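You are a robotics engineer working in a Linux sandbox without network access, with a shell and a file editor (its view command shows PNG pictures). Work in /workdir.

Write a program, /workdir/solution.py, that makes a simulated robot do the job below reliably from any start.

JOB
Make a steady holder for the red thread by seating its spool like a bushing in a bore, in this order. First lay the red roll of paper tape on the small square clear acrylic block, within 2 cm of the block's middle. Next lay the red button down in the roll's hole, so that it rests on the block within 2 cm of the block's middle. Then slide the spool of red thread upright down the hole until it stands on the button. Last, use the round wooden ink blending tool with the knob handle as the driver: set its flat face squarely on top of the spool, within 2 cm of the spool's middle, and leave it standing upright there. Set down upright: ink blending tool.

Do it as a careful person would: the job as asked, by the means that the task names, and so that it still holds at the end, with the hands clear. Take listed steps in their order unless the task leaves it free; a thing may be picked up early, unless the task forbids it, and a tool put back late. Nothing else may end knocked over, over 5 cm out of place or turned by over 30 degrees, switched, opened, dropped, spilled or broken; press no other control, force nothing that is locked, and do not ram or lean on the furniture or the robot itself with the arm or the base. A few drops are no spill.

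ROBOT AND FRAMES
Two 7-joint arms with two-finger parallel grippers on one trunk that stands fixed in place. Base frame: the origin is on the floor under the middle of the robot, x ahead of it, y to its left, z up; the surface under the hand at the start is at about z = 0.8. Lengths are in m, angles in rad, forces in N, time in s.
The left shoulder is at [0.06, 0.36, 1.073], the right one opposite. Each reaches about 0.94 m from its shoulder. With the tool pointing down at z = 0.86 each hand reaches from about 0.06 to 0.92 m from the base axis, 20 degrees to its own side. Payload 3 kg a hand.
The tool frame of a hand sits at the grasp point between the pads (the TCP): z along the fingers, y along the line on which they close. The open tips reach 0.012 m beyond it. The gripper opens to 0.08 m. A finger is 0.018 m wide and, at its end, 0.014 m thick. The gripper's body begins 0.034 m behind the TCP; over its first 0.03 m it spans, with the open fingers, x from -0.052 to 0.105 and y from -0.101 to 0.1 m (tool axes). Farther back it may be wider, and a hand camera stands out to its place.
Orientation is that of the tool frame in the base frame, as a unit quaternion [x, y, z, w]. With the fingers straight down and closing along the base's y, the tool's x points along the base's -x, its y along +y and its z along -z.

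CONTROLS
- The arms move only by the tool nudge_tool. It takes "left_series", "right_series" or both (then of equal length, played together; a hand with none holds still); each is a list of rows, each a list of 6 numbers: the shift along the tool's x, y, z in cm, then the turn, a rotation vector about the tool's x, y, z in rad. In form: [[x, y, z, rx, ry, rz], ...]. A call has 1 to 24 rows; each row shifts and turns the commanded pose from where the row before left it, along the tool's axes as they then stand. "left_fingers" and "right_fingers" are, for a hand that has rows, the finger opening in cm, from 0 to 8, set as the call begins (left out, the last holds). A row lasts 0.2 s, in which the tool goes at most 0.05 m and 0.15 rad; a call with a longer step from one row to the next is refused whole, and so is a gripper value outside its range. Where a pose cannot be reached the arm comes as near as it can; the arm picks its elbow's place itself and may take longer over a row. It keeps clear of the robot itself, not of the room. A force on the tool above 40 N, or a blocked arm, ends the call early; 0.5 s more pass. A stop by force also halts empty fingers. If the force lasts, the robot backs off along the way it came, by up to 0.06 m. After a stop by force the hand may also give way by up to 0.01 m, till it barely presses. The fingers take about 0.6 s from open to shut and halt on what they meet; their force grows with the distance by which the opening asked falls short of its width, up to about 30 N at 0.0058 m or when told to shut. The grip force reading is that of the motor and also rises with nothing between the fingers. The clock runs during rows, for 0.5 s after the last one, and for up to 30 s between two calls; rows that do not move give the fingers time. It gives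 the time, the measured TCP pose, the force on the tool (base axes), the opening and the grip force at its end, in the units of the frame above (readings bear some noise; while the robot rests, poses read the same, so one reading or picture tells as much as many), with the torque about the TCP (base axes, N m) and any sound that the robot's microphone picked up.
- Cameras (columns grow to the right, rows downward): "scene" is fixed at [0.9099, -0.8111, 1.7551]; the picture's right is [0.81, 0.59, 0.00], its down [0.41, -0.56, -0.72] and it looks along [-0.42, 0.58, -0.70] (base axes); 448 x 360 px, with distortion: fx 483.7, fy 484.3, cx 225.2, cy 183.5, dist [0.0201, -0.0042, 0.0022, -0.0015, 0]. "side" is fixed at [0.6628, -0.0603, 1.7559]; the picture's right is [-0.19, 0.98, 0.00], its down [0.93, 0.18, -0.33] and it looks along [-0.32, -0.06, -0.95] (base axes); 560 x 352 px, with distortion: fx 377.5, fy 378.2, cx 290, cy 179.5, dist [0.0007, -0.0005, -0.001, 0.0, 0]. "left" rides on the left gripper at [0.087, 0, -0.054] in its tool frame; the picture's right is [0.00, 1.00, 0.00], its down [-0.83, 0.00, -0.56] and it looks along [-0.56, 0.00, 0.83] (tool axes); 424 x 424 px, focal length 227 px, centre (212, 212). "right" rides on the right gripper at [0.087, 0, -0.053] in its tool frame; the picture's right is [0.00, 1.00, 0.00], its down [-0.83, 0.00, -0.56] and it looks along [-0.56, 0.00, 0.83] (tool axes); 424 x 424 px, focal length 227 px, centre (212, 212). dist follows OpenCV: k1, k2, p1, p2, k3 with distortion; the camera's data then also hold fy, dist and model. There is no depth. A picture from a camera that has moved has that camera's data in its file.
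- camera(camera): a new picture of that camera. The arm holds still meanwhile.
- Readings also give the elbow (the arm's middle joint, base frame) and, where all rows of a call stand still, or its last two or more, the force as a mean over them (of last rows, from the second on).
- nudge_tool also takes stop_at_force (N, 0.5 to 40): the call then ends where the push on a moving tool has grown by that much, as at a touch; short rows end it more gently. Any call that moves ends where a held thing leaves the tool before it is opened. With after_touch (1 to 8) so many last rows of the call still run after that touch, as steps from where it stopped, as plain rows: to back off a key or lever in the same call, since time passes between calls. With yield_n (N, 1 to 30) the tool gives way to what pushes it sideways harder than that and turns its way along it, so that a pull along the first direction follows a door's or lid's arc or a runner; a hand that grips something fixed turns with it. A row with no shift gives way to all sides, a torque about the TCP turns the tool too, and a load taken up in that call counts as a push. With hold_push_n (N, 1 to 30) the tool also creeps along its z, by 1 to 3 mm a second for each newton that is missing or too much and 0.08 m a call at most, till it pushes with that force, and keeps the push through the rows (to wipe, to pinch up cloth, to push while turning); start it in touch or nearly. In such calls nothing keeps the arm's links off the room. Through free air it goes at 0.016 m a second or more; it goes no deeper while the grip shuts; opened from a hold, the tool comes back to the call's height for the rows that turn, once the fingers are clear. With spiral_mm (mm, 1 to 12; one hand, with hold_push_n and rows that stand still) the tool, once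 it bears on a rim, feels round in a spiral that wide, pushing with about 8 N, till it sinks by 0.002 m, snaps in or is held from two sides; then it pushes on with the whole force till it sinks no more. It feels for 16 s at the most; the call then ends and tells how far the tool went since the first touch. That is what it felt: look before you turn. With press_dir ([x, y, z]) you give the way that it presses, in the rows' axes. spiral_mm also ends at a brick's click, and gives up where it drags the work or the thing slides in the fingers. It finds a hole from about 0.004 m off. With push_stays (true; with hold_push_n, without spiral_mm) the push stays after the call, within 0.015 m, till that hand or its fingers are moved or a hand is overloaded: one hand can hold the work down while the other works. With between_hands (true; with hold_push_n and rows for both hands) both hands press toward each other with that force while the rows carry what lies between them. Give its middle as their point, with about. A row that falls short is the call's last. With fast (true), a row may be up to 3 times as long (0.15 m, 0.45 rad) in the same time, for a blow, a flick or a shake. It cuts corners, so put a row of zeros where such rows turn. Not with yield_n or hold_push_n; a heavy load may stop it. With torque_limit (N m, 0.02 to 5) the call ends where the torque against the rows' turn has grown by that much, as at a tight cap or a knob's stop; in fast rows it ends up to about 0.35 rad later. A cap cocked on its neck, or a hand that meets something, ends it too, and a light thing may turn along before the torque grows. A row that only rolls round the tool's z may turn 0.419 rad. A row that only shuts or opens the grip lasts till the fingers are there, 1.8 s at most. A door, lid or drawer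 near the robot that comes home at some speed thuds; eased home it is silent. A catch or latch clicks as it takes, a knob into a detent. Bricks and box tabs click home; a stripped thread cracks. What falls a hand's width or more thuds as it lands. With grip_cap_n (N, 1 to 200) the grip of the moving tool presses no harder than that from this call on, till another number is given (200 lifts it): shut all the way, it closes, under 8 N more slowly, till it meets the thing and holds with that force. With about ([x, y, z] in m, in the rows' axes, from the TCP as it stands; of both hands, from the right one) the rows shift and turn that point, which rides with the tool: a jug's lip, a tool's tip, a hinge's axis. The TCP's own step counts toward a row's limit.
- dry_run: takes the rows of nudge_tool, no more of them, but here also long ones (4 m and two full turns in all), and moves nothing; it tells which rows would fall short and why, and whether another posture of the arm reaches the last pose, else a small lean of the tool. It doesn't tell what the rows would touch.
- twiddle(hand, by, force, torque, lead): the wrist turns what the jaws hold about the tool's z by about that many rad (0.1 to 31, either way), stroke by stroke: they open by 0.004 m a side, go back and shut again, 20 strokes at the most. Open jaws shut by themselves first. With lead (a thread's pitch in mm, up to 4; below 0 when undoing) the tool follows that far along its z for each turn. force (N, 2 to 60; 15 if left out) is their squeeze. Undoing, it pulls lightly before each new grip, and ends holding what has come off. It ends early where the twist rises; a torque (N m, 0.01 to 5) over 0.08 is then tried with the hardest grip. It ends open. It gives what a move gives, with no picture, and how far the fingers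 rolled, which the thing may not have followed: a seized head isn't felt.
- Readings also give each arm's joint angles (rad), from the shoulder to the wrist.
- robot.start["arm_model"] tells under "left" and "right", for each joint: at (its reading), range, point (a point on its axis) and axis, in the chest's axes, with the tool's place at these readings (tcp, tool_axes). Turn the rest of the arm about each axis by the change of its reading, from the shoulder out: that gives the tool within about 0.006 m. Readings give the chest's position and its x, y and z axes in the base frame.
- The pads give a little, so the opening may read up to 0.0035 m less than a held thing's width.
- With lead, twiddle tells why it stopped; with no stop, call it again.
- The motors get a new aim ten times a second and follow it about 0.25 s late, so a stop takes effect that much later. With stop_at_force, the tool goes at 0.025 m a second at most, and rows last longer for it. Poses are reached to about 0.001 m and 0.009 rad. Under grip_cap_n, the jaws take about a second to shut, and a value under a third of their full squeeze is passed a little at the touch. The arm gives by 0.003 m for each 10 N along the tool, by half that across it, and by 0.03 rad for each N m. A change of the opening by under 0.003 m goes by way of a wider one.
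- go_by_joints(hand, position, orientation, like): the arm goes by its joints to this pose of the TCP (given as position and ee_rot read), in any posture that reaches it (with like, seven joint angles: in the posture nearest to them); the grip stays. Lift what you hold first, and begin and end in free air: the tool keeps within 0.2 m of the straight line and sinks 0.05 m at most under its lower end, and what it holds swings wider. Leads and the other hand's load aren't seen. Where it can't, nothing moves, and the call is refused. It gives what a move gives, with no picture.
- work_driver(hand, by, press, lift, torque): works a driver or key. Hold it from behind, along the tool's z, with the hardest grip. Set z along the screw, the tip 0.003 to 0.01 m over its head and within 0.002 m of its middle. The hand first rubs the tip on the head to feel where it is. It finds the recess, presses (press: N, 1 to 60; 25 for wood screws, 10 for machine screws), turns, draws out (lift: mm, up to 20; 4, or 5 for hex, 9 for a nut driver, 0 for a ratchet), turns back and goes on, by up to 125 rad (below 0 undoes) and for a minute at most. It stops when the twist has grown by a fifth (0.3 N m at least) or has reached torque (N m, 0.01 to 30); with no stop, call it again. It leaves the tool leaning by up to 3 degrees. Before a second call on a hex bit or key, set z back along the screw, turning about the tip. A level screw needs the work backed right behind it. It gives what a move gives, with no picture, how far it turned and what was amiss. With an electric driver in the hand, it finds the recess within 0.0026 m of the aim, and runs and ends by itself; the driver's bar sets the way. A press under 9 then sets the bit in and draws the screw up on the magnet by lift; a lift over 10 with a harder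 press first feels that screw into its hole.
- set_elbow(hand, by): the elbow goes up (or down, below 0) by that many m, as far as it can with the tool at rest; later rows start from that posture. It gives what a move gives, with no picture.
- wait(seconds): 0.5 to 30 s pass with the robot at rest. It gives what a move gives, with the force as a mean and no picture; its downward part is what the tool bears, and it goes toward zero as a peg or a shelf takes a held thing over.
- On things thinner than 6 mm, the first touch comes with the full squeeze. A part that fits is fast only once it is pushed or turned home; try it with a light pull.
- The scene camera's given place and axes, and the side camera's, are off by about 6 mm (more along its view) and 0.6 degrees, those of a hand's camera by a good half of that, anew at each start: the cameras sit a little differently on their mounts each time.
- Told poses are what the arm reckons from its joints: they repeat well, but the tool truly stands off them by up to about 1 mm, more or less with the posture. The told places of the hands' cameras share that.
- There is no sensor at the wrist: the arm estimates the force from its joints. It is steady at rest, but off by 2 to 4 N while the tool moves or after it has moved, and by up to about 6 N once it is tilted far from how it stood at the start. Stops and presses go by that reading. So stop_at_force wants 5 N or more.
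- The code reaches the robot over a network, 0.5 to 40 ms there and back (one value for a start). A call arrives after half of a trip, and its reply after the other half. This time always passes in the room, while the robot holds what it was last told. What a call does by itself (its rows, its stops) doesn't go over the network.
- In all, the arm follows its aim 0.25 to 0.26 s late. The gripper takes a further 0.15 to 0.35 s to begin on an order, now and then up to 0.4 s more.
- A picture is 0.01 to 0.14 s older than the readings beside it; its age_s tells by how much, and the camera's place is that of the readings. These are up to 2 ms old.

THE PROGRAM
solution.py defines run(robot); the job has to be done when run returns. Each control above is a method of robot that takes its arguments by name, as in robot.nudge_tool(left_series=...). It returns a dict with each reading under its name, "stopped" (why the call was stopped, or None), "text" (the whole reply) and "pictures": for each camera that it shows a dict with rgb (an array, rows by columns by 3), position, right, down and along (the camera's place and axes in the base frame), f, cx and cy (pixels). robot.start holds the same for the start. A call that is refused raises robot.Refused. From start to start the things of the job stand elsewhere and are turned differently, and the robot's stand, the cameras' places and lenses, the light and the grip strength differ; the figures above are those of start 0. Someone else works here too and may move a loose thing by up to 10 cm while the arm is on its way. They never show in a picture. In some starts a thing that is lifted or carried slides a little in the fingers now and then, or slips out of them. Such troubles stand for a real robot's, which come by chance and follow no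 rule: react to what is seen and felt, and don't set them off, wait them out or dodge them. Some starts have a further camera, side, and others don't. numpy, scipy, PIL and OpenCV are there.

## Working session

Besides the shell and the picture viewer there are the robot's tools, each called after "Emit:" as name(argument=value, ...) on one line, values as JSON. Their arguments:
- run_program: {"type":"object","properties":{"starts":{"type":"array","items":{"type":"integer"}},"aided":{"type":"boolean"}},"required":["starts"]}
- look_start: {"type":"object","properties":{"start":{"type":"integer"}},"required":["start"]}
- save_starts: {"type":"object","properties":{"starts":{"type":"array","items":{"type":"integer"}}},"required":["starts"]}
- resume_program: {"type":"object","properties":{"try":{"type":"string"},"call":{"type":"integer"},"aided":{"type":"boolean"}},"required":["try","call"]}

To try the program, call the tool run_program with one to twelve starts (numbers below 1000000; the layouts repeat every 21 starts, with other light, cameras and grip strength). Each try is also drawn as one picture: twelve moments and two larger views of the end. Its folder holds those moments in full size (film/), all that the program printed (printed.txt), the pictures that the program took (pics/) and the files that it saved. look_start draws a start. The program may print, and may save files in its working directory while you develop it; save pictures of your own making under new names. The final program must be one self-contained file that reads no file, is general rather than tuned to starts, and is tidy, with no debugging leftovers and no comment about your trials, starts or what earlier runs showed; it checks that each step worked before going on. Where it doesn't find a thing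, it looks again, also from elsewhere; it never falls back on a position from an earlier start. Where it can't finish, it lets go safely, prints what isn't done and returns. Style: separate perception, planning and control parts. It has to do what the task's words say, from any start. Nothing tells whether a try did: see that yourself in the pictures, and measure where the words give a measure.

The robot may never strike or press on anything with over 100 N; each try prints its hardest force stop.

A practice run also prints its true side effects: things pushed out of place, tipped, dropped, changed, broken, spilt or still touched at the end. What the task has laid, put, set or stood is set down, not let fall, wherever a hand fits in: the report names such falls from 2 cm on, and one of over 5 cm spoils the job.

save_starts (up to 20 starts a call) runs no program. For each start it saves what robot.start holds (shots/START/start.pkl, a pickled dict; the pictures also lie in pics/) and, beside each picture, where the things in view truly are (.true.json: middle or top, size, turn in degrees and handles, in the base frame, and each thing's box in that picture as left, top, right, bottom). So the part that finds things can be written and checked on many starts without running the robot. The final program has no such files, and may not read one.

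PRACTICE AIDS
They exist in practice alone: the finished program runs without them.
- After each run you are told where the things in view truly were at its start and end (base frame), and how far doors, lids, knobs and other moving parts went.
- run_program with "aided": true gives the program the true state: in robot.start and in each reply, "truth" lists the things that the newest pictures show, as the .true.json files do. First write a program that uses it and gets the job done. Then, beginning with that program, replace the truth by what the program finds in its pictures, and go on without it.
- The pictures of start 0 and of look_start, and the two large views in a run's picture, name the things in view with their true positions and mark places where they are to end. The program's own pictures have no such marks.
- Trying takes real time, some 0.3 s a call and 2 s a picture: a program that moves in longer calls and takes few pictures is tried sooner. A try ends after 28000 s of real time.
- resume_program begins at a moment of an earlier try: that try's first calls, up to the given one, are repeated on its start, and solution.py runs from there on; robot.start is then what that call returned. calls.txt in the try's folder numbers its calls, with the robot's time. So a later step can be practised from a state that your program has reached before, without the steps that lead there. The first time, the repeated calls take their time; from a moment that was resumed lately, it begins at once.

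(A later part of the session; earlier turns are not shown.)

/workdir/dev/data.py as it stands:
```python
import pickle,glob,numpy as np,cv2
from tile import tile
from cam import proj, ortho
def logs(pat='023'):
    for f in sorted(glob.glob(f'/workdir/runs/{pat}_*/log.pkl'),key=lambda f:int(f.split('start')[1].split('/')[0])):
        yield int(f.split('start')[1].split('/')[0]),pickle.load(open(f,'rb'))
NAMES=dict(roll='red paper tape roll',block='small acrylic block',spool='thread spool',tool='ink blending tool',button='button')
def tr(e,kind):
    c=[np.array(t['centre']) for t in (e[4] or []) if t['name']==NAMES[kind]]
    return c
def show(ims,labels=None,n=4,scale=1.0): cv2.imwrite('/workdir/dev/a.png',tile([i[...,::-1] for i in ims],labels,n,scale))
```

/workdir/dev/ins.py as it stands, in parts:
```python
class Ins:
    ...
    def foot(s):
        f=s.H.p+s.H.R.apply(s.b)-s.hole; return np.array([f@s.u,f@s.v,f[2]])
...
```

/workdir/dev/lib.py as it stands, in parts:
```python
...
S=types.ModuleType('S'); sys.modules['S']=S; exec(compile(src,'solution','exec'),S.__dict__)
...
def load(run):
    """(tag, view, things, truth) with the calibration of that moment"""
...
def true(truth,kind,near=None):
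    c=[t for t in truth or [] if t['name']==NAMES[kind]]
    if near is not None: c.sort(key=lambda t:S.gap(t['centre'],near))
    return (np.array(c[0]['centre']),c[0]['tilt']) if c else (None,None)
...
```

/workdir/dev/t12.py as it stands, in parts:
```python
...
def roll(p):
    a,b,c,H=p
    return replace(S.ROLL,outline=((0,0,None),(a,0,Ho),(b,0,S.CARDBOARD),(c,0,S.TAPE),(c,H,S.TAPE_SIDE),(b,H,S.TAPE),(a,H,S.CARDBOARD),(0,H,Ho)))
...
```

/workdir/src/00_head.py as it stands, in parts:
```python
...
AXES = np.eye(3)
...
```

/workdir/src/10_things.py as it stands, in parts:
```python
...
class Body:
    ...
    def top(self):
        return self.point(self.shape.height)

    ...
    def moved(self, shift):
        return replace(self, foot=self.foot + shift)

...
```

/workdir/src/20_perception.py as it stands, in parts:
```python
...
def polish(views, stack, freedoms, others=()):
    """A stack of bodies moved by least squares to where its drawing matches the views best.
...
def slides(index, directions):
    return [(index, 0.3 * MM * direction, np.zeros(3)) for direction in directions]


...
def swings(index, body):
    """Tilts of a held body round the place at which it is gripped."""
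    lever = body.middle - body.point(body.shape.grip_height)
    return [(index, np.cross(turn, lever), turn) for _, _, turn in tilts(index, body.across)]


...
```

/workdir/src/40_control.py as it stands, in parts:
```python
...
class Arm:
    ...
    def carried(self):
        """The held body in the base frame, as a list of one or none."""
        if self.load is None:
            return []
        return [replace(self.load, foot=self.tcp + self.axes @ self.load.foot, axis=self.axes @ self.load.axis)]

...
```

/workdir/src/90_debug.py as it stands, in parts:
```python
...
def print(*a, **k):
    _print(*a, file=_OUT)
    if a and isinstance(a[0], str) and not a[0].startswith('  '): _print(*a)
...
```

```bash
cd /workdir; cat src/30_planning.py src/90_debug.py; cat dev/sp.py
```

```text
# =====================================================================================
# Planning
# =====================================================================================

FINGERS_DOWN = Rotation.from_quat([0, 1, 0, 0])
WRIST_BEHIND_TCP = 0.207
WRIST_OFFSET = 0.088
WRIST_REACH = (0.235, 0.708)  # nearest and farthest from the shoulder, with a margin
TURN_RANGE = (-1.8, 3.35)     # that the last joint allows, counted from the arm's own direction
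TURN_STEP = 0.13              # per row
FINGERTIP = 12.6 * MM         # beyond the TCP
FINGER_WIDTH = 18 * MM
FINGER_ROOM = 16 * MM         # opening beyond a thing's width when taking it or letting it go
LEANS = (0.0, 0.25, 0.42, 0.6)
LOOK_DISTANCE = 85 * MM       # from the TCP to the top of what is looked at
CAMERA_PLACE = np.array([87, 0, -54]) * MM  # in the tool frame
UNDER_CAMERA = 82 * MM        # along the tool's x
CARRY_GAP = 30 * MM           # over the table and its low clutter; a load is kept low in case it slips
PASSING_GAP = 10 * MM         # from the things of the job


@dataclass(frozen=True)
class Pose:
    """A pose of the TCP.

    The camera looks along the compass angle heading, lean raises its side of the hand, and bank
    tips the hand sideways.
    """
    position: np.ndarray
    heading: float
    lean: float = 0.0
    bank: float = 0.0

    @property
    def axes(self):
        return (FINGERS_DOWN * Rotation.from_euler("ZYX", [-self.heading, self.lean, self.bank])).as_matrix()

    def facing(self, axes):
        """With other tool axes; the heading changes by less than half a turn."""
        back, lean, bank = (FINGERS_DOWN.inv() * Rotation.from_matrix(axes)).as_euler("ZYX")
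        turn = (np.pi - back - self.heading) % (2 * np.pi) - np.pi
        return Pose(self.position, self.heading + turn, lean, bank)

    def turned(self, turn):
        return self.facing(Rotation.from_rotvec(turn).as_matrix() @ self.axes)

    def moved(self, shift):
        return replace(self, position=self.position + shift)

    def at_least(self, z):
        return replace(self, position=at_height(self.position, max(z, self.position[2])))


@dataclass(frozen=True)
class Reach:
    """Where an arm can go. spin is the way, +1 or -1, in which its last joint turns farther."""
    shoulder: np.ndarray
    spin: float

    def bearing(self, point):
        return float(np.arctan2(point[1] - self.shoulder[1], point[0] - self.shoulder[0]))

    def heading(self, point, turn):
        return self.bearing(point) + self.spin * turn

    def headings(self, point):
        return self.heading(point, np.radians(np.arange(-90, 181, 15)))

    def stretch(self, pose):
        """The distance from the shoulder to the wrist."""
        along = pose.axes[:, 2]
        flange = pose.position - WRIST_BEHIND_TCP * along - self.shoulder
        outward = flange - (flange @ along) * along
        return float(np.linalg.norm(flange - WRIST_OFFSET * outward / np.linalg.norm(outward)))

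    def margin(self, pose):
        """How far a pose lies within reach; below zero it does not."""
        if not TURN_RANGE[0] <= self.spin * (pose.heading - self.bearing(pose.position)) <= TURN_RANGE[1]:
            return -1.0
        return min(self.stretch(pose) - WRIST_REACH[0], WRIST_REACH[1] - self.stretch(pose))

    def path(self, start, goal, step):
        """Poses from start to goal that swing round the shoulder and keep within the arm's length."""
        first, last = (np.array([gap(pose.position, self.shoulder), self.bearing(pose.position), pose.position[2],
                                 pose.heading, pose.lean, pose.bank]) for pose in (start, goal))
        longest = max(WRIST_REACH[1], self.stretch(start), self.stretch(goal))

        def between(radius, bearing, z, *angles):
            pose = Pose(at_height(self.shoulder + radius * level(bearing), z), *angles)
            return pose.moved(-level(bearing) * max(0.0, self.stretch(pose) - longest))

        count = int(max(1, np.ceil(np.linalg.norm(goal.position - start.position) / step),
                        np.ceil(np.linalg.norm((last - first)[3:]) / TURN_STEP)))
        while True:
            poses = [between(*values) for values in np.linspace(first, last, count + 1)]
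            if np.linalg.norm(np.diff([pose.position for pose in poses], axis=0), axis=1).max() < 1.05 * step:
                return poses[1:]
            count += 1


def vantage(point, heading, lean=0.0, ahead=0.0, distance=LOOK_DISTANCE):
    """The pose from which a point lies at (ahead, 0, distance) in the tool frame."""
    pose = Pose(point, heading, lean)
    return pose.moved(-pose.axes @ np.array([ahead, 0.0, distance]))


def vantages(reach, point, heading, lean, ahead, distance, lowest):
    """The reachable vantages on a point, from the given heading and all others."""
    poses = (vantage(point, option, lean, ahead, distance).at_least(lowest) for option in [heading, *reach.headings(point)])
    return [pose for pose in poses if reach.margin(pose) > 0]


def survey_vantages(reach, point, heading, lowest, distance=LOOK_DISTANCE):
    """Up to three reachable poses that show a point aslant and from well apart, the handiest first."""
    options = []
    for lean, ahead in product((0.0, -0.3, 0.4), (0.0, -50 * MM, -90 * MM, UNDER_CAMERA)):
        for pose in vantages(reach, point, heading, lean, ahead, distance + max(0.0, -ahead) / 2, lowest):
            ray = pose.position + pose.axes @ CAMERA_PLACE - point
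            ray /= np.linalg.norm(ray)
            cost = 0.3 * abs(pose.heading - heading) + 3 * abs(lean) + 15 * abs(ahead) + 10 * max(0.0, 0.4 - np.arccos(ray[2]))
            options.append((cost, pose, ray))
    poses = []
    while options and len(poses) < 3:
        _, pose, taken = min(options, key=lambda option: option[0])
        poses.append(pose)
        apart = [np.arccos(min(1.0, ray @ taken)) for _, _, ray in options]
        options = [(cost + 8 * max(0.0, 0.72 - angle), pose, ray)
                   for (cost, pose, ray), angle in zip(options, apart) if angle > 0.45]
    return poses


def overhead_vantage(reach, point, heading, lowest):
    """A reachable pose with the camera straight over a point."""
    for lean in LEANS:
        poses = vantages(reach, point, heading, lean, CAMERA_PLACE[0] - 0.14 * np.tan(lean), LOOK_DISTANCE, lowest)
        if poses:
            return min(poses, key=lambda pose: abs(pose.heading - heading))
    raise Trouble(f"no camera can be brought over {point.round(3)}")


def aiming_vantages(reach, point, place, load, obstacles):
    """Poses beside a point from which it shows past a load: a low one, then higher ones."""
    poses = []
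    for higher in (0.0, 35 * MM, 70 * MM):
        options = [lowest_pass(replace(place, position=point + aside * level(place.heading)), load, obstacles)
                   .moved(higher * UP) for aside in (60 * MM, 45 * MM, 25 * MM, 0.0)]
        poses += [pose for pose in options if reach.margin(pose) > 0][:1]
    return poses


def calibration_tour(reach, body, lowest):
    """Reachable poses that show a thing from many sides and in many parts of the picture."""
    tour = [vantage(body.top, reach.heading(body.foot, turn), 0.0, ahead, LOOK_DISTANCE + higher).at_least(lowest)
            for turn, ahead, higher in ((3.0, -0.05, 0), (2.2, 0.07, 0), (1.5, 0, 0.05), (0.6, 0.07, 0),
                                        (-0.4, -0.06, 0), (-1.5, 0, 0))]
    return [pose for pose in tour if reach.margin(pose) > 0]


def tip_depth(lean):
    """How far the fingertips' lowest edge is under the TCP."""
    return FINGERTIP * np.cos(lean) + FINGER_WIDTH / 2 * abs(np.sin(lean))


def grip_pose(body, heading, lean):
    """The pose in which a standing thing is gripped; the fingertips end as low at any lean."""
    return Pose(body.point(body.shape.grip_height + tip_depth(lean) - FINGERTIP), heading, lean).turned(body.tilt)


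def squared(pose, load):
    """The pose turned so that a load, given in the tool frame, stands upright."""
    return pose.turned(-replace(load, axis=pose.axes @ load.axis).tilt)


def hand_points(pose, opening, load=None):
    """Points on the fingers, under the palm and round the foot of a load (given in the tool frame)."""
    points = [(x, side * (opening / 2 + out), z) for side in (-1, 1) for x in (-9 * MM, 0, 9 * MM)
              for z, widest in ((FINGERTIP, 14 * MM), (0, 17 * MM), (-17 * MM, 28 * MM))
              for out in np.linspace(0, widest, 4)]
    points += product(np.linspace(-0.052, 0.105, 17), np.linspace(-0.1, 0.1, 21), [-34 * MM])
    if load is not None:
        points += list(load.ring(load.shape.radius, 0.0))
    return pose.position + np.array(points) @ pose.axes.T


def clearance(points, obstacles):
    """The least distance from points, come down from above, to the given bodies."""
    least = 1.0
    for body in obstacles:
        spread = np.hypot(*body.axis[:2])
        for radius, height, _ in body.shape.outline:
            centre = body.point(MM * height)
            beside = np.hypot(*(points - centre)[:, :2].T) - MM * radius
            above = points[:, 2] - centre[2] - MM * radius * spread
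            least = min(least, np.maximum(beside, above).min())
    return float(least)


def lowest_pass(pose, load, obstacles):
    """The pose at the least height at which the hand and its load are clear of everything."""
    points = hand_points(pose, load.shape.grip_width, load)
    rise = TABLE_Z + CARRY_GAP - points[:, 2].min()
    while clearance(points + rise * UP, obstacles) < PASSING_GAP:
        rise += 3 * MM
    return pose.moved(rise * UP)


def carry_route(reach, start, goal, load, obstacles):
    """Waypoints that keep a load low and lift it over what is in the way."""
    poses = [lowest_pass(pose, load, obstacles) for pose in [start, *reach.path(start, goal, 14 * MM)]]
    heights = [pose.position[2] for pose in poses]
    floor = min(start.position[2], goal.position[2])
    return [pose.at_least(max(floor, *heights[max(0, index - 1):index + 2])) for index, pose in enumerate(poses)] + [goal]


def clutter_under(pose, opening, clutter):
    """The area in cm2 of unknown things at or just beside the places of the fingertips."""
    local = (clutter - pose.position) @ Pose(pose.position, pose.heading).axes
    under = (np.abs(local[:, 0]) < 13 * MM) & (np.abs(local[:, 1]) < opening / 2 + 19 * MM)
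    return 0.04 * under.sum()


def best_grip(reach, body, lean, obstacles, clutter=None, near=None):
    """(cost, pose) of the best heading in which to hold a standing thing, or (inf, None)."""
    opening = body.shape.grip_width + FINGER_ROOM
    best = (np.inf, None)
    for heading in reach.headings(body.foot):
        pose = grip_pose(body, heading, lean)
        margin = min(reach.margin(pose), reach.margin(pose.moved(0.08 * UP)))
        room = clearance(hand_points(pose, opening), obstacles) if margin > 0 else -1
        if room > 1 * MM:
            cost = (0.2 * abs(heading - (reach.bearing(body.foot) if near is None else near))
                    + max(0, 15 * MM - room) / (3 * MM) + max(0, 30 * MM - margin) / (30 * MM))
            if clutter is not None and body.shape.grip_height < 30 * MM:
                cost += clutter_under(pose, opening, clutter)
            best = min(best, (cost, pose), key=lambda option: option[0])
    return best


@dataclass(frozen=True)
class Transfer:
    """Which arm takes a thing in which pose, and in which pose it sets it down."""
    side: str
    pick: Pose
    place: Pose
    foot: np.ndarray  # where the thing is then to stand


def plan_transfer(reaches, body, foot, obstacles, favourite=None, clutter=None):
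    """The easiest way to bring a standing thing's foot to a new place, or None."""
    plans = []
    for side, reach in reaches.items():
        for lean in LEANS:
            pick_lean = 0.0 if body.shape is BUTTON and lean < 0.5 else lean  # a button falls flat by itself
            pick_cost, pick = best_grip(reach, body, pick_lean, obstacles, clutter)
            place_cost, place = best_grip(reach, Body(body.shape, foot), lean, obstacles,
                                          near=reach.heading(foot, np.pi / 2))
            if pick and place:
                plans.append((pick_cost + place_cost + 6 * lean + 0.3 * (side != favourite), Transfer(side, pick, place, foot)))
    return min(plans, key=lambda plan: plan[0], default=(0, None))[1]


def relay_spots(reaches, shape, foot, spots, obstacles):
    """The spots from which a thing can be brought on to foot."""
    return (spot for spot in spots if plan_transfer(reaches, Body(shape, spot), foot, obstacles))


def side_grips(reach, body, obstacles):
    """Reachable grips on a lying thing that have its top toward the camera, the most useful first."""
    ends = [body] if body.shape.droop else [body, body.turned(np.pi * UP)]
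    for lean, lying, turns in product((-0.26, -0.1, 0.05), ends, (0, -1, 1)):
        heading = np.arctan2(-lying.axis[1], -lying.axis[0]) + 2 * np.pi * turns
        pose = Pose(lying.point(body.shape.grip_height), heading, lean).at_least(body.ground + tip_depth(lean) + 1.2 * MM)
        room = clearance(hand_points(pose, body.shape.grip_width + FINGER_ROOM), obstacles)
        if min(reach.margin(pose), reach.margin(pose.moved(0.08 * UP))) > 0 and room > 1 * MM:
            yield pose, lying


def plan_righting(reaches, body, spots, obstacles):
    """A transfer that tips a lying thing up onto one of the spots, and the body as it is taken."""
    lean = max(lean for lean in np.arange(0.8, 1.26, 0.05)
               if hand_points(Pose(body.shape.grip_height * UP, 0.0, lean), 0.0)[:, 2].min() > 10 * MM)
    plans = []
    for side, reach in reaches.items():
        for (pick, lying), spot, turn in product(list(side_grips(reach, body, obstacles))[:1], spots, (2.8, 2.4, 2.0)):
            place = Pose(spot + body.shape.grip_height * UP, reach.heading(spot, turn), lean)
            room = clearance(hand_points(place, body.shape.grip_width + FINGER_ROOM), obstacles)
            if min(reach.margin(place), reach.margin(place.moved(0.08 * UP))) > 0 and room > PASSING_GAP:
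                plans.append((pick.lean, Transfer(side, pick, place, spot), lying))
    return min(plans, key=lambda plan: plan[0], default=(0, None, None))[1:]


def free_spots(home, taken):
    """Places on the table clear of the taken points: a thing's home, then places between the arms."""
    spots = [np.array([x, y, TABLE_Z]) for x in (0.42, 0.48, 0.36) for y in (0.0, 0.08, -0.08, 0.16, -0.16)]
    return [spot for spot in [home, *spots] if spot is not None
            and all(gap(spot, point) > (40 * MM if spot is home else 70 * MM) for point in taken)]


def survey_stations(side, round_):
    """Poses from which one hand's camera sees its half of the table; each round differs."""
    sign = 1 if side == "left" else -1
    rounds = ([(x, 0.2, 1.08, 0.0) for x in (0.36, 0.52, 0.68)],
              [(0.40, 0.16, 1.03, -0.6), (0.42, 0.38, 1.03, 0.0), (0.62, 0.36, 1.03, 0.0), (0.66, 0.16, 1.03, -0.6)],
              [(0.36, 0.24, 1.14, 0.5), (0.55, 0.17, 1.14, -0.9), (0.72, 0.22, 1.14, 0.0)])
    return [Pose(np.array([x, sign * y, z]), sign * heading, 0.15) for x, y, z, heading in rounds[round_]]


def parking_pose(side):
    sign = 1 if side == "left" else -1
    return Pose(np.array([0.33, sign * 0.62, 1.12]), sign * 0.6)


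# ---- debug shim ----
import pickle, traceback, functools, time as _time
_LOG = []
_OUT = open('debug.txt', 'w', buffering=1); _print = print
def print(*a, **k):
    _print(*a, file=_OUT)
    if a and isinstance(a[0], str) and not a[0].startswith('  '): _print(*a)
_SHORT = {'red paper tape roll': 'roll', 'small acrylic block': 'block', 'thread spool': 'spool', 'ink blending tool': 'tool', 'button': 'btn'}
_STACK = []
class _Spy:
    def __init__(s, robot):
        s._r = robot; s.start = robot.start; s.Refused = robot.Refused; s.last = robot.start; s.n = 0; s.seen = {}
    def _truth(s, r):
        for t in r.get('truth') or []:
            if t['name'] in _SHORT:
                k = _SHORT[t['name']]; c = np.array(t['centre'])
                if k == 'btn':
                    old = s.seen.setdefault('btns', [])
                    if not any(np.linalg.norm(c - o) < 0.0015 for o in old): old.append(c); print('      TRUE btn', c, t['tilt'])
                elif k not in s.seen or np.linalg.norm(s.seen[k][0] - c) > 0.0005 or s.seen[k][1] != t['tilt']:
                    s.seen[k] = (c, t['tilt']); print('      TRUE', k, c, t['tilt'])
    def nudge_tool(s, **kw):
        s.n += 1
        r = s.last = s._r.nudge_tool(**kw); side = 'left' if 'left_series' in kw else 'right'
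        print(f"    {s.n} {'/'.join(_STACK[-2:])} {side[0]} rows {len(kw[side+'_series'])} t {r['time']} p {r[side+'_position']} F {r[side+'_contact_force']} w {r[side+'_width']}", (r['stopped'] or '')[:150], *[f'{k}={v}' for k, v in r.items() if 'sound' in k or 'heard' in k])
        return r
    def camera(s, camera):
        s.n += 1
        r = s._r.camera(camera=camera)
        _LOG.append((f"{s.n} {'/'.join(_STACK[-3:-1])}", camera, r['pictures'][camera], {k: v for k, v in s.last.items() if k not in ('pictures', 'truth')}, r.get('truth'), _CTX()))
        print(f'    {s.n} pic {len(_LOG)-1}'); s._truth(r)
        if _BENCH and camera in _BENCH[0].arms:
            arm = _BENCH[0].arms[camera]
            for b in arm.carried:
                for t in r.get('truth') or []:
                    d = np.array(t['centre']) - b.middle
                    if t['name'] in _SHORT and np.linalg.norm(d) < 0.015: print('  HAND', b.shape.name, 'true-believed (tool mm)', (d @ arm.axes * 1000).round(1), 'tilt', t['tilt'])
        return r
    def __getattr__(s, k):
        f = getattr(s._r, k)
        def g(**kw):
            s.n += 1; r = f(**kw); print('   ', s.n, k, r.get('stopped'))
            if 'left_position' in r: s.last = r
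            return r
        return g
def _fmt(v):
    if isinstance(v, Body): return f'{v.shape.name}{(v.foot*1000).round(1).tolist()}' + ('' if v.axis[2] > 0.99999 else f'ax{v.axis.round(3).tolist()}') + f's{v.score:.2f}'
    if isinstance(v, Block): return f'block{(v.middle*1000).round().tolist()}s{v.score:.2f}'
    if isinstance(v, Pose): return f'pose{(v.position*1000).round(1).tolist()}h{v.heading:.2f}l{v.lean:.2f}'
    if isinstance(v, Transfer): return f'{v.side} {_fmt(v.pick)} {_fmt(v.place)}'
    if isinstance(v, Arm): return v.side
    if isinstance(v, View): return 'view'
    if isinstance(v, (list, tuple)): return '[' + ', '.join(_fmt(x) for x in v[:5]) + ']'
    if isinstance(v, np.ndarray): return str((v*1000).round(1).tolist()) if v.size < 7 else 'arr'
    return str(v)
def _wrap(f, name, show=True):
    @functools.wraps(f)
    def g(*a, **k):
        _STACK.append(name)
        try:
            r = f(*a, **k)
        except Trouble as t:
            print('  !!', name, t); raise
        finally:
            _STACK.pop()
        if show and 'rank_blocks' not in _STACK: print('  >', name, _fmt(r), (a[0].error * 1000).round(1) if isinstance(a[0], Camera) else '')
        return r
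    return g
_BENCH = []
def _CTX():
    if not _BENCH: return None
    b = _BENCH[0]
    pack = lambda x: (x.shape.name, x.foot, x.axis, x.score)
    return dict(told={s: (a.camera.told_place, a.camera.told_axes) for s, a in b.arms.items()}, error={s: a.camera.error.copy() for s, a in b.arms.items()}, cal={s: a.camera.calibrated for s, a in b.arms.items()},
                things=[pack(x) for x in b.things.values()], carried={s: [pack(x) for x in a.carried] for s, a in b.arms.items()})
_init = Bench.__init__
def _binit(s, r): _init(s, r); _BENCH[:] = [s]
Bench.__init__ = _binit
for _n in ('rank', 'rank_blocks', 'triangulate', 'recognise', 'button_in_hole', 'plan_transfer', 'search_blocks', 'fit_load', 'fit_landed', 'plan_righting', 'fit_stack', 'plan_relay'):
    if _n in globals(): globals()[_n] = _wrap(globals()[_n], _n)
for _c, _quiet in ((Job, ('views_of', 'placed')), (Bench, ('others', 'safe_height', 'explained', 'note', 'follow_lead', 'go', 'use', 'look_from', 'spots_for', 'plan', 'arm_to_see', 'views_round', 'look_past_load'))):
    for _n, _f in list(vars(_c).items()):
        if callable(_f) and not _n.startswith('_') and _n not in _quiet: setattr(_c, _n, _wrap(_f, _n))
for _n in ('settle', 'lower', 'set_opening', 'look'): setattr(Arm, _n, _wrap(getattr(Arm, _n), _n, False))
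Camera.calibrate = _wrap(Camera.calibrate, 'camcal')
_run = run
def run(robot):
    t0 = _time.process_time()
    _work = Job.work
    def work(s):
        try: _work(s)
        except Exception: print(traceback.format_exc()); raise
    Job.work = work
    try:
        _run(_Spy(robot))
    except Exception:
        traceback.print_exc(); print(traceback.format_exc())
    print('cpu', round(_time.process_time() - t0))
    pickle.dump(_LOG, open('log.pkl', 'wb'))
import sys,re,glob,numpy as np
# digest of the spool seating: misses at each touch, state after
for run in sys.argv[1:]:
    f=glob.glob(f'/workdir/runs/{run}/debug.txt')[0]; print('==',run); line=''; tr={}; n=0
    for l in open(f):
        m=re.match(r'\s+TRUE (\w+) \[(.*)\] (\d+)',l)
        if m: tr[m.group(1)]=(np.array([float(x) for x in m.group(2).split()])*1000,int(m.group(3)))
        m=re.match(r'  > (fit_landed|fit_stack) \[tape roll\[(.*?)\].*thread spool\[(.*?)\](?:ax\[(.*?)\])?',l)
        if m:
            r,s=(np.array(eval(m.group(k))) for k in (2,3)); a=np.degrees(np.array(eval(m.group(4) or '0,0,1'))[:2])
            line+=f" {'|' if m.group(1)=='fit_landed' else '=> '}({s[0]-r[0]:.1f},{s[1]-r[1]:.1f}) a({a[0]:.0f},{a[1]:.0f}) T{tr['spool'][1]}/{tr['spool'][0][2]%10:.0f}"
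            if m.group(1)=='fit_stack': print(line, 'rollz',r[2]); line=''
        if 'push/lower' in l: line+=' PUSH'
        if 'inspect the thread' in l: print(line,'=> OFF',tr['spool']); line=''
```

```bash
cd /workdir; cat dev/lib.py; grep -n "fit_landed" -B12 runs/038_start10/debug.txt | sed -n 1,45p | cut -c1-220
```

```text
import glob,sys,types
src=''.join(open(f).read() for f in sorted(glob.glob('/workdir/src/[0-8]*.py')))
S=types.ModuleType('S'); sys.modules['S']=S; exec(compile(src,'solution','exec'),S.__dict__)
from data import *
from scipy.spatial.transform import Rotation as Rot
np.set_printoptions(precision=2,suppress=True,linewidth=200)
SH=dict(roll=S.ROLL,button=S.BUTTON,spool=S.SPOOL,tool=S.TOOL)
def views(log):
    cams={}; out=[]
    for e in log:
        c=e[1]
        if c not in('left','right'): out.append(None); continue
        p=np.array(e[3][c+'_position']); R=Rot.from_quat(e[3][c+'_ee_rot']).as_matrix()
        if c not in cams: cams[c]=S.Camera(e[2],p,R)
        out.append(S.View(e[2]['rgb'],cams[c],p,R,e[3][c+'_width'],[]))
    return out,cams
def overlay(v,bodies,k=3,box=None):
    im=cv2.resize(v.rgb,None,fx=k,fy=k,interpolation=cv2.INTER_CUBIC)
    lab=np.zeros(im.shape[:2],np.uint8)
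    for b in bodies:
        pal={}
        for pts,col in S.visible_bands(v,b):
            cv2.fillConvexPoly(lab,cv2.convexHull(np.round(((pts+.5)*k-.5)*16).astype(np.int32)),pal.setdefault(col,len(pal)+1),shift=4)
    e=(lab!=np.roll(lab,1,0))|(lab!=np.roll(lab,1,1)); yy,xx=np.mgrid[:e.shape[0],:e.shape[1]]
    im[e&((yy+xx)%6<3)]=(0,255,0)
    f=cv2.resize(v.free,None,fx=k,fy=k,interpolation=cv2.INTER_NEAREST); im[(f!=np.roll(f,1,0))|(f!=np.roll(f,1,1))]=(0,0,255)
    if box: im=im[box[1]*k:box[3]*k,box[0]*k:box[2]*k]
    return im
BYNAME={s.name:s for s in vars(S).values() if isinstance(s,S.Shape)}
def load(run):
    """(tag, view, things, truth) with the calibration of that moment"""
    import copy
    log=pickle.load(open(glob.glob(f'/workdir/runs/{run}*/log.pkl')[0],'rb')); out=[]
    for e in log:
        c=e[1]; p=np.array(e[3][c+'_position']); R=Rot.from_quat(e[3][c+'_ee_rot']).as_matrix()
        cam=S.Camera(e[2],p,R); cam.error=e[5]['error'][c]; cam.calibrated=e[5]['cal'][c]
        if 'told' in e[5]: cam.told_place,cam.told_axes=e[5]['told'][c]
        mk=lambda x:S.Body(BYNAME[x[0]],x[1],x[2],x[3])
        v=S.View(e[2]['rgb'],cam,p,R,e[3][c+'_width'],[mk(x) for x in e[5]['carried'][c]])
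        out.append((e[0],v,{x[0]:mk(x) for x in e[5]['things']},e[4]))
    return out
def true(truth,kind,near=None):
    c=[t for t in truth or [] if t['name']==NAMES[kind]]
    if near is not None: c.sort(key=lambda t:S.gap(t['centre'],near))
    return (np.array(c[0]['centre']),c[0]['tilt']) if c else (None,None)
def around(v,p,h=70,k=3,bodies=()):
    c=np.round(v.project(p)).astype(int).clip(h,424-h)
    return overlay(v,bodies,k,(c[0]-h,c[1]-h,c[0]+h,c[1]+h))
208-    114 pic 38
209-      TRUE spool [ 0.58  -0.061  0.852] 0
210-  HAND thread spool true-believed (tool mm) [-0.4 -0.2 -0.2] tilt 0
211-  > fetch_for [left, pose[613.4, -10.6, 869.6]h-2.16l0.00, tape roll[613.5, -10.2, 813.6]s0.89] 
212-    115 set_down/bring l rows 10 t 226.6 p [0.6132, -0.0106, 0.8808] F [-1.1, 1.3, -1.3] w 0.027 
213-    116 bring/settle l rows 4 t 227.9 p [0.6133, -0.0095, 0.8805] F [0.5, -0.5, -1.8] w 0.027 
214-  > bring None 
215-    117 set_down/lower l rows 24 t 231.2 p [0.6139, -0.0106, 0.8698] F [0.0, 0.6, 0.5] w 0.027 stopped in row 14 (left hand): the force on the tool changed by as much as was asked; the commanded pose now lies on the 
216-  > set_down thread spool[613.9, -10.9, 828.6]s1.00 
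217-    118 pic 39
218-      TRUE spool [ 0.614 -0.011  0.851] 0
219-  HAND thread spool true-believed (tool mm) [-0.1  0.2 -0.5] tilt 0
220:  > fit_landed [tape roll[613.2, -10.4, 813.6]s0.89, thread spool[612.8, -13.3, 828.1]ax[0.027, 0.065, 0.998]s0.99] 
221-    119 set_down/bring l rows 6 t 233.1 p [0.6146, -0.0081, 0.8739] F [-0.3, 1.0, -1.0] w 0.027 
222-    120 bring/settle l rows 4 t 234.4 p [0.6146, -0.0081, 0.8739] F [0.0, 0.6, -1.0] w 0.027 
223-    121 bring/settle l rows 4 t 235.7 p [0.6146, -0.0081, 0.8739] F [-0.1, 0.7, -1.2] w 0.027 
224-    122 bring/settle l rows 4 t 237.0 p [0.6135, -0.008, 0.8739] F [-0.9, 1.1, -1.0] w 0.027 
225-    123 bring/settle l rows 4 t 238.3 p [0.6145, -0.0078, 0.8738] F [-0.2, 2.2, -1.5] w 0.027 
226-  > bring None 
227-    124 set_down/lower l rows 21 t 240.5 p [0.6148, -0.0081, 0.8698] F [-0.3, 1.1, 0.6] w 0.027 stopped in row 8 (left hand): the force on the tool changed by as much as was asked; the commanded pose now lies on the 
228-  > set_down thread spool[613.7, -10.8, 828.6]s1.00 
229-    125 pic 40
230-      TRUE roll [ 0.614 -0.01   0.822] 0
231-      TRUE spool [ 0.615 -0.009  0.851] 0
232-  HAND thread spool true-believed (tool mm) [ 0.8  0.4 -1.7] tilt 0
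233:  > fit_landed [tape roll[613.5, -10.2, 813.6]s0.89, thread spool[613.5, -10.9, 828.0]ax[0.031, 0.069, 0.997]s0.99] 
234-    126 set_down/bring l rows 6 t 242.3 p [0.6146, -0.0085, 0.8745] F [0.0, 0.4, -1.5] w 0.027 
235-    127 bring/settle l rows 4 t 243.6 p [0.6147, -0.0076, 0.8746] F [-0.2, 0.1, -1.2] w 0.027 
236-  > bring None 
237-    128 set_down/lower l rows 21 t 245.3 p [0.6151, -0.008, 0.8702] F [0.2, 1.6, -0.1] w 0.027 stopped in row 6 (left hand): the force on the tool changed by as much as was asked; the commanded pose now lies on the r
238-  > set_down thread spool[613.8, -10.8, 828.6]s1.00 
239-    129 pic 41
240-      TRUE spool [ 0.615 -0.008  0.851] 0
241-  HAND thread spool true-believed (tool mm) [ 1.4 -0.3 -1.3] tilt 0
242:  > fit_landed [tape roll[613.6, -10.6, 813.6]s0.89, thread spool[613.5, -11.2, 828.1]ax[0.037, 0.078, 0.996]s0.99] 
--
286-    150 set_down/bring l rows 10 t 282.4 p [0.6137, -0.0116, 0.8814] F [-1.7, 0.9, -2.2] w 0.027 
287-    151 bring/settle l rows 4 t 283.8 p [0.6137, -0.0104, 0.8813] F [0.0, 0.0, -1.7] w 0.027 
288-    152 bring/settle l rows 4 t 285.1 p [0.6137, -0.0093, 0.8812] F [-0.3, -0.1, -2.0] w 0.027 
289-    153 bring/settle l rows 4 t 286.4 p [0.6139, -0.0105, 0.8813] F [-0.3, -1.0, -1.6] w 0.027 
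290-    154 bring/settle l rows 4 t 287.7 p [0.613, -0.0094, 0.8812] F [0.4, 0.5, -0.7] w 0.027 
291-  > bring None 
292-    155 set_down/lower l rows 24 t 291.1 p [0.613, -0.0096, 0.8696] F [-1.1, -0.1, 0.3] w 0.027 stopped in row 14 (left hand): the force on the tool changed by as much as was asked; the commanded pose now lies on the
293-  > set_down thread spool[613.2, -10.0, 828.6]s1.00 
294-    156 pic 48
```

```bash
cd /workdir/dev; cat > t20.py <<'E'
from lib import *
import re
for run in ['037_start10','037_start11','037_start13','037_start14','038_start10','038_start15','038_start16','038_start17','038_start18']:
    L=load(run); prev=''
    print('==',run)
    for i,(tag,v,th,tr) in enumerate(L):
        if v.carried and v.carried[0].shape is S.SPOOL and 'fetch_for' not in tag and 'fetch_for' in prev:
            sp=v.carried[0]; roll=th['tape roll']; d=(sp.foot-roll.top)@v.tool_axes*1000
            c,t=true(tr,'spool')
            sp2=sp.moved(S.UP*(roll.top[2]+0.35e-3-sp.foot[2]))
            r,s=S.polish([v],[roll,sp2],S.slides(0,S.AXES[:2])+S.swings(1,sp2),[b for b in th.values() if b.shape is not S.ROLL])
            m=(s.foot-r.top)@v.tool_axes*1000
            r2,s2=S.polish([v],[roll,sp2],S.slides(0,S.AXES[:2])+S.swings(1,sp2)+S.slides(1,S.AXES[:2]),[b for b in th.values() if b.shape is not S.ROLL])
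            m2=(s2.foot-r2.top)@v.tool_axes*1000
            print(f'{i:4d} dead {d.round(1)} |{np.hypot(*d[:2]):.1f}|  seen {m[:2].round(1)} free {m2[:2].round(1)} sl {np.degrees(s2.slant):.0f}  true z {c[2]*1000:.0f} tilt {t}')
        prev=tag
E
python3 t20.py
```

```text
== 037_start10
  30 dead [ 0.2  0.2 -0. ] |0.3|  seen [-0.6  0.3] free [-0.3  0.2] sl 1  true z 850 tilt 0
  42 dead [-0.6  0.7 -0.9] |0.9|  seen [0.1 1.1] free [1.  1.1] sl 8  true z 850 tilt 5
  50 dead [-0.5  0.2 -0.1] |0.5|  seen [0.2 0.4] free [0.8 0.3] sl 6  true z 850 tilt 4
  57 dead [ 0.1 -0.1 -0.4] |0.1|  seen [-0.1  0.5] free [0.5 0.5] sl 4  true z 850 tilt 3
  69 dead [ 0.4  0.2 -0.3] |0.4|  seen [-0.2  0.9] free [0.5 0.9] sl 4  true z 850 tilt 2
  77 dead [-0.3 -0.3  0.2] |0.4|  seen [-0.2  0.2] free [0.2 0.1] sl 3  true z 850 tilt 1
  87 dead [-0.8  0.6 -0.4] |1.0|  seen [-1.   1.2] free [-0.3  1.1] sl 3  true z 851 tilt 1
  97 dead [0.4 0.2 0. ] |0.4|  seen [-0.3  0.6] free [0.2 0.5] sl 3  true z 850 tilt 1
 106 dead [-0.1  0.8 -0.5] |0.8|  seen [-1.   1.4] free [-0.3  1.4] sl 3  true z 851 tilt 2
 114 dead [0.4 0.5 0.4] |0.6|  seen [0.2 0.2] free [0.7 0.1] sl 5  true z 850 tilt 3
 121 dead [-0.5  0.4 -0.5] |0.6|  seen [-1.   0.9] free [-0.3  0.8] sl 3  true z 850 tilt 1
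 130 dead [-0.3  0.7 -0.4] |0.8|  seen [-1.6  0.6] free [-1.2  0.6] sl 2  true z 851 tilt 3
 148 dead [-0.5  0.8 -0.8] |0.9|  seen [-1.5  1.2] free [-1.2  1.2] sl 1  true z 851 tilt 179
 164 dead [-0.3  0.2 -0.2] |0.4|  seen [-0.7  0.3] free [-0.2  0.3] sl 2  true z 850 tilt 1
== 037_start11
  30 dead [0.1 0.3 0.2] |0.3|  seen [-0.2 -0.1] free [ 0.1 -0. ] sl 2  true z 850 tilt 0
  39 dead [-0.6  0.2  0.5] |0.7|  seen [-0.2  0.1] free [0.1 0.2] sl 3  true z 850 tilt 1
== 037_start13
  46 dead [-0.2  0.   0.6] |0.2|  seen [-0.4  0. ] free [-0.8  0.1] sl 1  true z 850 tilt 0
  54 dead [ 0.2 -0.5 -1.5] |0.5|  seen [-1.6  0.2] free [ 0.1 -0. ] sl 11  true z 852 tilt 6
== 037_start14
  43 dead [-0.1  0.  -0.1] |0.1|  seen [-0.  -0.1] free [ 0.4 -0.1] sl 2  true z 850 tilt 0
== 038_start10
  39 dead [-0.4  0.8 -0.6] |0.9|  seen [-1.7  1.2] free [-0.7  1.2] sl 2  true z 851 tilt 0
  48 dead [-0.  -0.6  0.7] |0.6|  seen [-0.5  0.9] free [0.2 0.9] sl 4  true z 850 tilt 2
  70 dead [-0.3  0.4 -0.4] |0.5|  seen [-1.1  0.4] free [-0.6  0.4] sl 1  true z 850 tilt 180
  84 dead [ 0.  -0.1 -0.5] |0.1|  seen [-0.5  0.1] free [-0.   0.1] sl 2  true z 850 tilt 0
 104 dead [-1.1  0.7 -1.2] |1.3|  seen [-2.3  1.1] free [-1.6  1. ] sl 2  true z 851 tilt 180
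 120 dead [-0.4  0.3 -0.2] |0.5|  seen [-0.7  0.3] free [-0.3  0.3] sl 2  true z 850 tilt 1
 136 dead [-0.2 -0.3 -0.4] |0.3|  seen [-1.   0.3] free [-0.5  0.2] sl 2  true z 850 tilt 180
 152 dead [-0.4  0.   0. ] |0.4|  seen [-0.8  0.2] free [-0.3  0.1] sl 2  true z 850 tilt 0
 170 dead [-0.3  0.  -0.5] |0.3|  seen [-1.1  0.3] free [-0.6  0.2] sl 2  true z 850 tilt 180
 186 dead [ 1.1  0.5 -0.6] |1.2|  seen [-1.   1.5] free [-0.2  1.5] sl 2  true z 851 tilt 1
 201 dead [-0.7  0.4 -1. ] |0.8|  seen [-1.9  1. ] free [-1.3  1. ] sl 2  true z 851 tilt 1
 210 dead [ 0.5  0.3 -0.8] |0.5|  seen [-0.8  0.8] free [-0.   0.7] sl 4  true z 850 tilt 2
 220 dead [-0.1  0.7 -0.2] |0.8|  seen [-1.   1.2] free [-0.3  1.3] sl 4  true z 850 tilt 2
 229 dead [ 0.3  0.3 -0.9] |0.5|  seen [-0.8  0.4] free [0.  0.3] sl 3  true z 850 tilt 2
== 038_start15
  31 dead [-0.3  0.6 -1.3] |0.6|  seen [-1.   0.6] free [-0.9  0.7] sl 1  true z 850 tilt 0
  40 dead [ 0.4  0.7 -0.8] |0.8|  seen [0.7 1.7] free [0.8 1.8] sl 2  true z 851 tilt 2
  49 dead [-0.2  0.3 -1.3] |0.4|  seen [-0.3  0.7] free [0.1 0.8] sl 2  true z 850 tilt 2
  57 dead [-0.5  0.2 -0.6] |0.5|  seen [ 0.3 -0.3] free [ 0.4 -0.2] sl 2  true z 850 tilt 2
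  66 dead [-0.5 -0.7 -1.3] |0.8|  seen [ 0.1 -0.1] free [0.2 0. ] sl 3  true z 851 tilt 2
  75 dead [-0.7  0.3 -0.4] |0.8|  seen [-0.3  0.6] free [-0.1  0.7] sl 2  true z 850 tilt 2
 203 dead [-0.7  0.3 -1.4] |0.8|  seen [-0.5  0.3] free [-0.5  0.2] sl 0  true z 850 tilt 0
 221 dead [-0.6  0.2 -1.3] |0.6|  seen [-0.6  0.2] free [-0.7  0.3] sl 0  true z 850 tilt 180
 231 dead [-0.3  0.8 -2. ] |0.9|  seen [0.1 1.1] free [0.4 1.2] sl 2  true z 851 tilt 178
 242 dead [-1.1  0.7 -2.1] |1.3|  seen [-1.6  1.5] free [-1.3  1.7] sl 2  true z 851 tilt 179
 256 dead [-0.4  1.3 -1.2] |1.4|  seen [-1.   1.4] free [-0.9  1.4] sl 0  true z 851 tilt 0
 264 dead [-0.  -0.2 -1.2] |0.2|  seen [ 0.8 -0. ] free [ 1.1 -0. ] sl 3  true z 850 tilt 2
== 038_start16
  42 dead [-0.4  0.8 -0.9] |0.9|  seen [-1.2  1.1] free [-1.   1.1] sl 1  true z 851 tilt 0
  51 dead [-0.1  0.9  0.2] |0.9|  seen [-0.1  0.2] free [-0.1  0.2] sl 1  true z 850 tilt 0
  59 dead [-0.6 -0.  -0.2] |0.6|  seen [-0.  -0.1] free [ 0.1 -0. ] sl 2  true z 850 tilt 1
  69 dead [ 0.3  0.4 -0.5] |0.5|  seen [0.1 0.6] free [0.5 0.6] sl 2  true z 851 tilt 1
  78 dead [ 0.   0.3 -0.2] |0.3|  seen [0.2 0.3] free [0.2 0.4] sl 2  true z 850 tilt 1
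  88 dead [-0.2  0.4 -0.3] |0.4|  seen [-0.   0.4] free [0.1 0.4] sl 2  true z 850 tilt 1
  96 dead [-0.  -0.1 -0.9] |0.1|  seen [ 0.1 -0.1] free [ 0.  -0.1] sl 1  true z 850 tilt 0
== 038_start17
  30 dead [-0.1 -0.  -0.6] |0.1|  seen [-0.6  0.1] free [-0.5  0. ] sl 0  true z 850 tilt 0
 197 dead [ 0.5  0.2 -2.4] |0.5|  seen [-0.1  0.9] free [0.3 0.5] sl 2  true z 851 tilt 1
 206 dead [-0.2  0.7 -4.3] |0.7|  seen [-0.3  0.2] free [ 0.2 -0. ] sl 2  true z 850 tilt 2
 215 dead [-0.2  0.1 -0.1] |0.2|  seen [0.  0.4] free [0.3 0.2] sl 2  true z 850 tilt 1
 224 dead [-0.3  0.1 -2.1] |0.3|  seen [-0.   0.4] free [0.1 0.2] sl 2  true z 850 tilt 1
 233 dead [-0.7  0.2 -5.8] |0.7|  seen [-1.4 -3.5] free [-1.2 -3.8] sl 6  true z 850 tilt 5
 243 dead [ 0.7  0.6 -3.5] |0.9|  seen [-0.   0.7] free [0.3 0.5] sl 1  true z 851 tilt 1
 258 dead [-0.7  0.5 -3.8] |0.9|  seen [-0.9  0.5] free [-0.5  0.3] sl 1  true z 850 tilt 0
 272 dead [-0.7  0.4 -1.3] |0.8|  seen [-1.1  0.5] free [-0.8  0.3] sl 1  true z 850 tilt 180
 281 dead [ 0.2  0.4 -1.2] |0.5|  seen [-0.5  2.3] free [0.1 2.2] sl 3  true z 850 tilt 178
 290 dead [-0.6 -0.1 -0.7] |0.6|  seen [-0.4  0.7] free [-0.   0.5] sl 3  true z 850 tilt 178
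== 038_start18
  30 dead [-0.3 -0.3 -0.6] |0.4|  seen [-0.8 -0. ] free [-0.1 -0.1] sl 2  true z 850 tilt 0
  39 dead [-0.2 -0.3 -2.5] |0.4|  seen [-0.   0.4] free [0.3 0.3] sl 2  true z 850 tilt 1
  47 dead [ 0.1  0.4 -0.9] |0.4|  seen [-0.1  0.3] free [0.4 0.2] sl 2  true z 850 tilt 0
  55 dead [-0.1 -0.2 -0.4] |0.3|  seen [0.  0.2] free [0.6 0.1] sl 3  true z 850 tilt 1
  64 dead [ 0.1 -0.7 -3.8] |0.7|  seen [ 0.3 -0. ] free [ 1.  -0.2] sl 3  true z 850 tilt 2
  72 dead [ 0.5  0.3 -0.5] |0.6|  seen [-0.2  0.3] free [0.4 0.2] sl 2  true z 850 tilt 1
  80 dead [ 0.1  0.6 -2.9] |0.7|  seen [0.2 0.5] free [0.5 0.3] sl 2  true z 850 tilt 1
  88 dead [ 0.3  0.1 -0.2] |0.4|  seen [-0.   0.4] free [0.4 0.3] sl 2  true z 850 tilt 1
  99 dead [ 0.1 -0.1 -0.1] |0.2|  seen [-0.1  0.3] free [0.3 0.2] sl 2  true z 850 tilt 1
 107 dead [-0.2  0.2 -2.9] |0.3|  seen [-0.3  0.3] free [0.1 0.2] sl 1  true z 850 tilt 1
 116 dead [ 0.1 -0.5 -0.7] |0.5|  seen [-0.1  0.4] free [0.5 0.3] sl 2  true z 850 tilt 2
 124 dead [-0.2  0.2  0.2] |0.2|  seen [ 0.  -0.2] free [ 0.3 -0.4] sl 2  true z 850 tilt 1
 132 dead [-0.1 -0.4 -4.4] |0.4|  seen [ 0.1 -0.2] free [ 0.5 -0.3] sl 2  true z 851 tilt 1
 141 dead [-0.1 -0.2 -0.5] |0.2|  seen [-0. -0.] free [ 0.4 -0.2] sl 2  true z 850 tilt 1
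```

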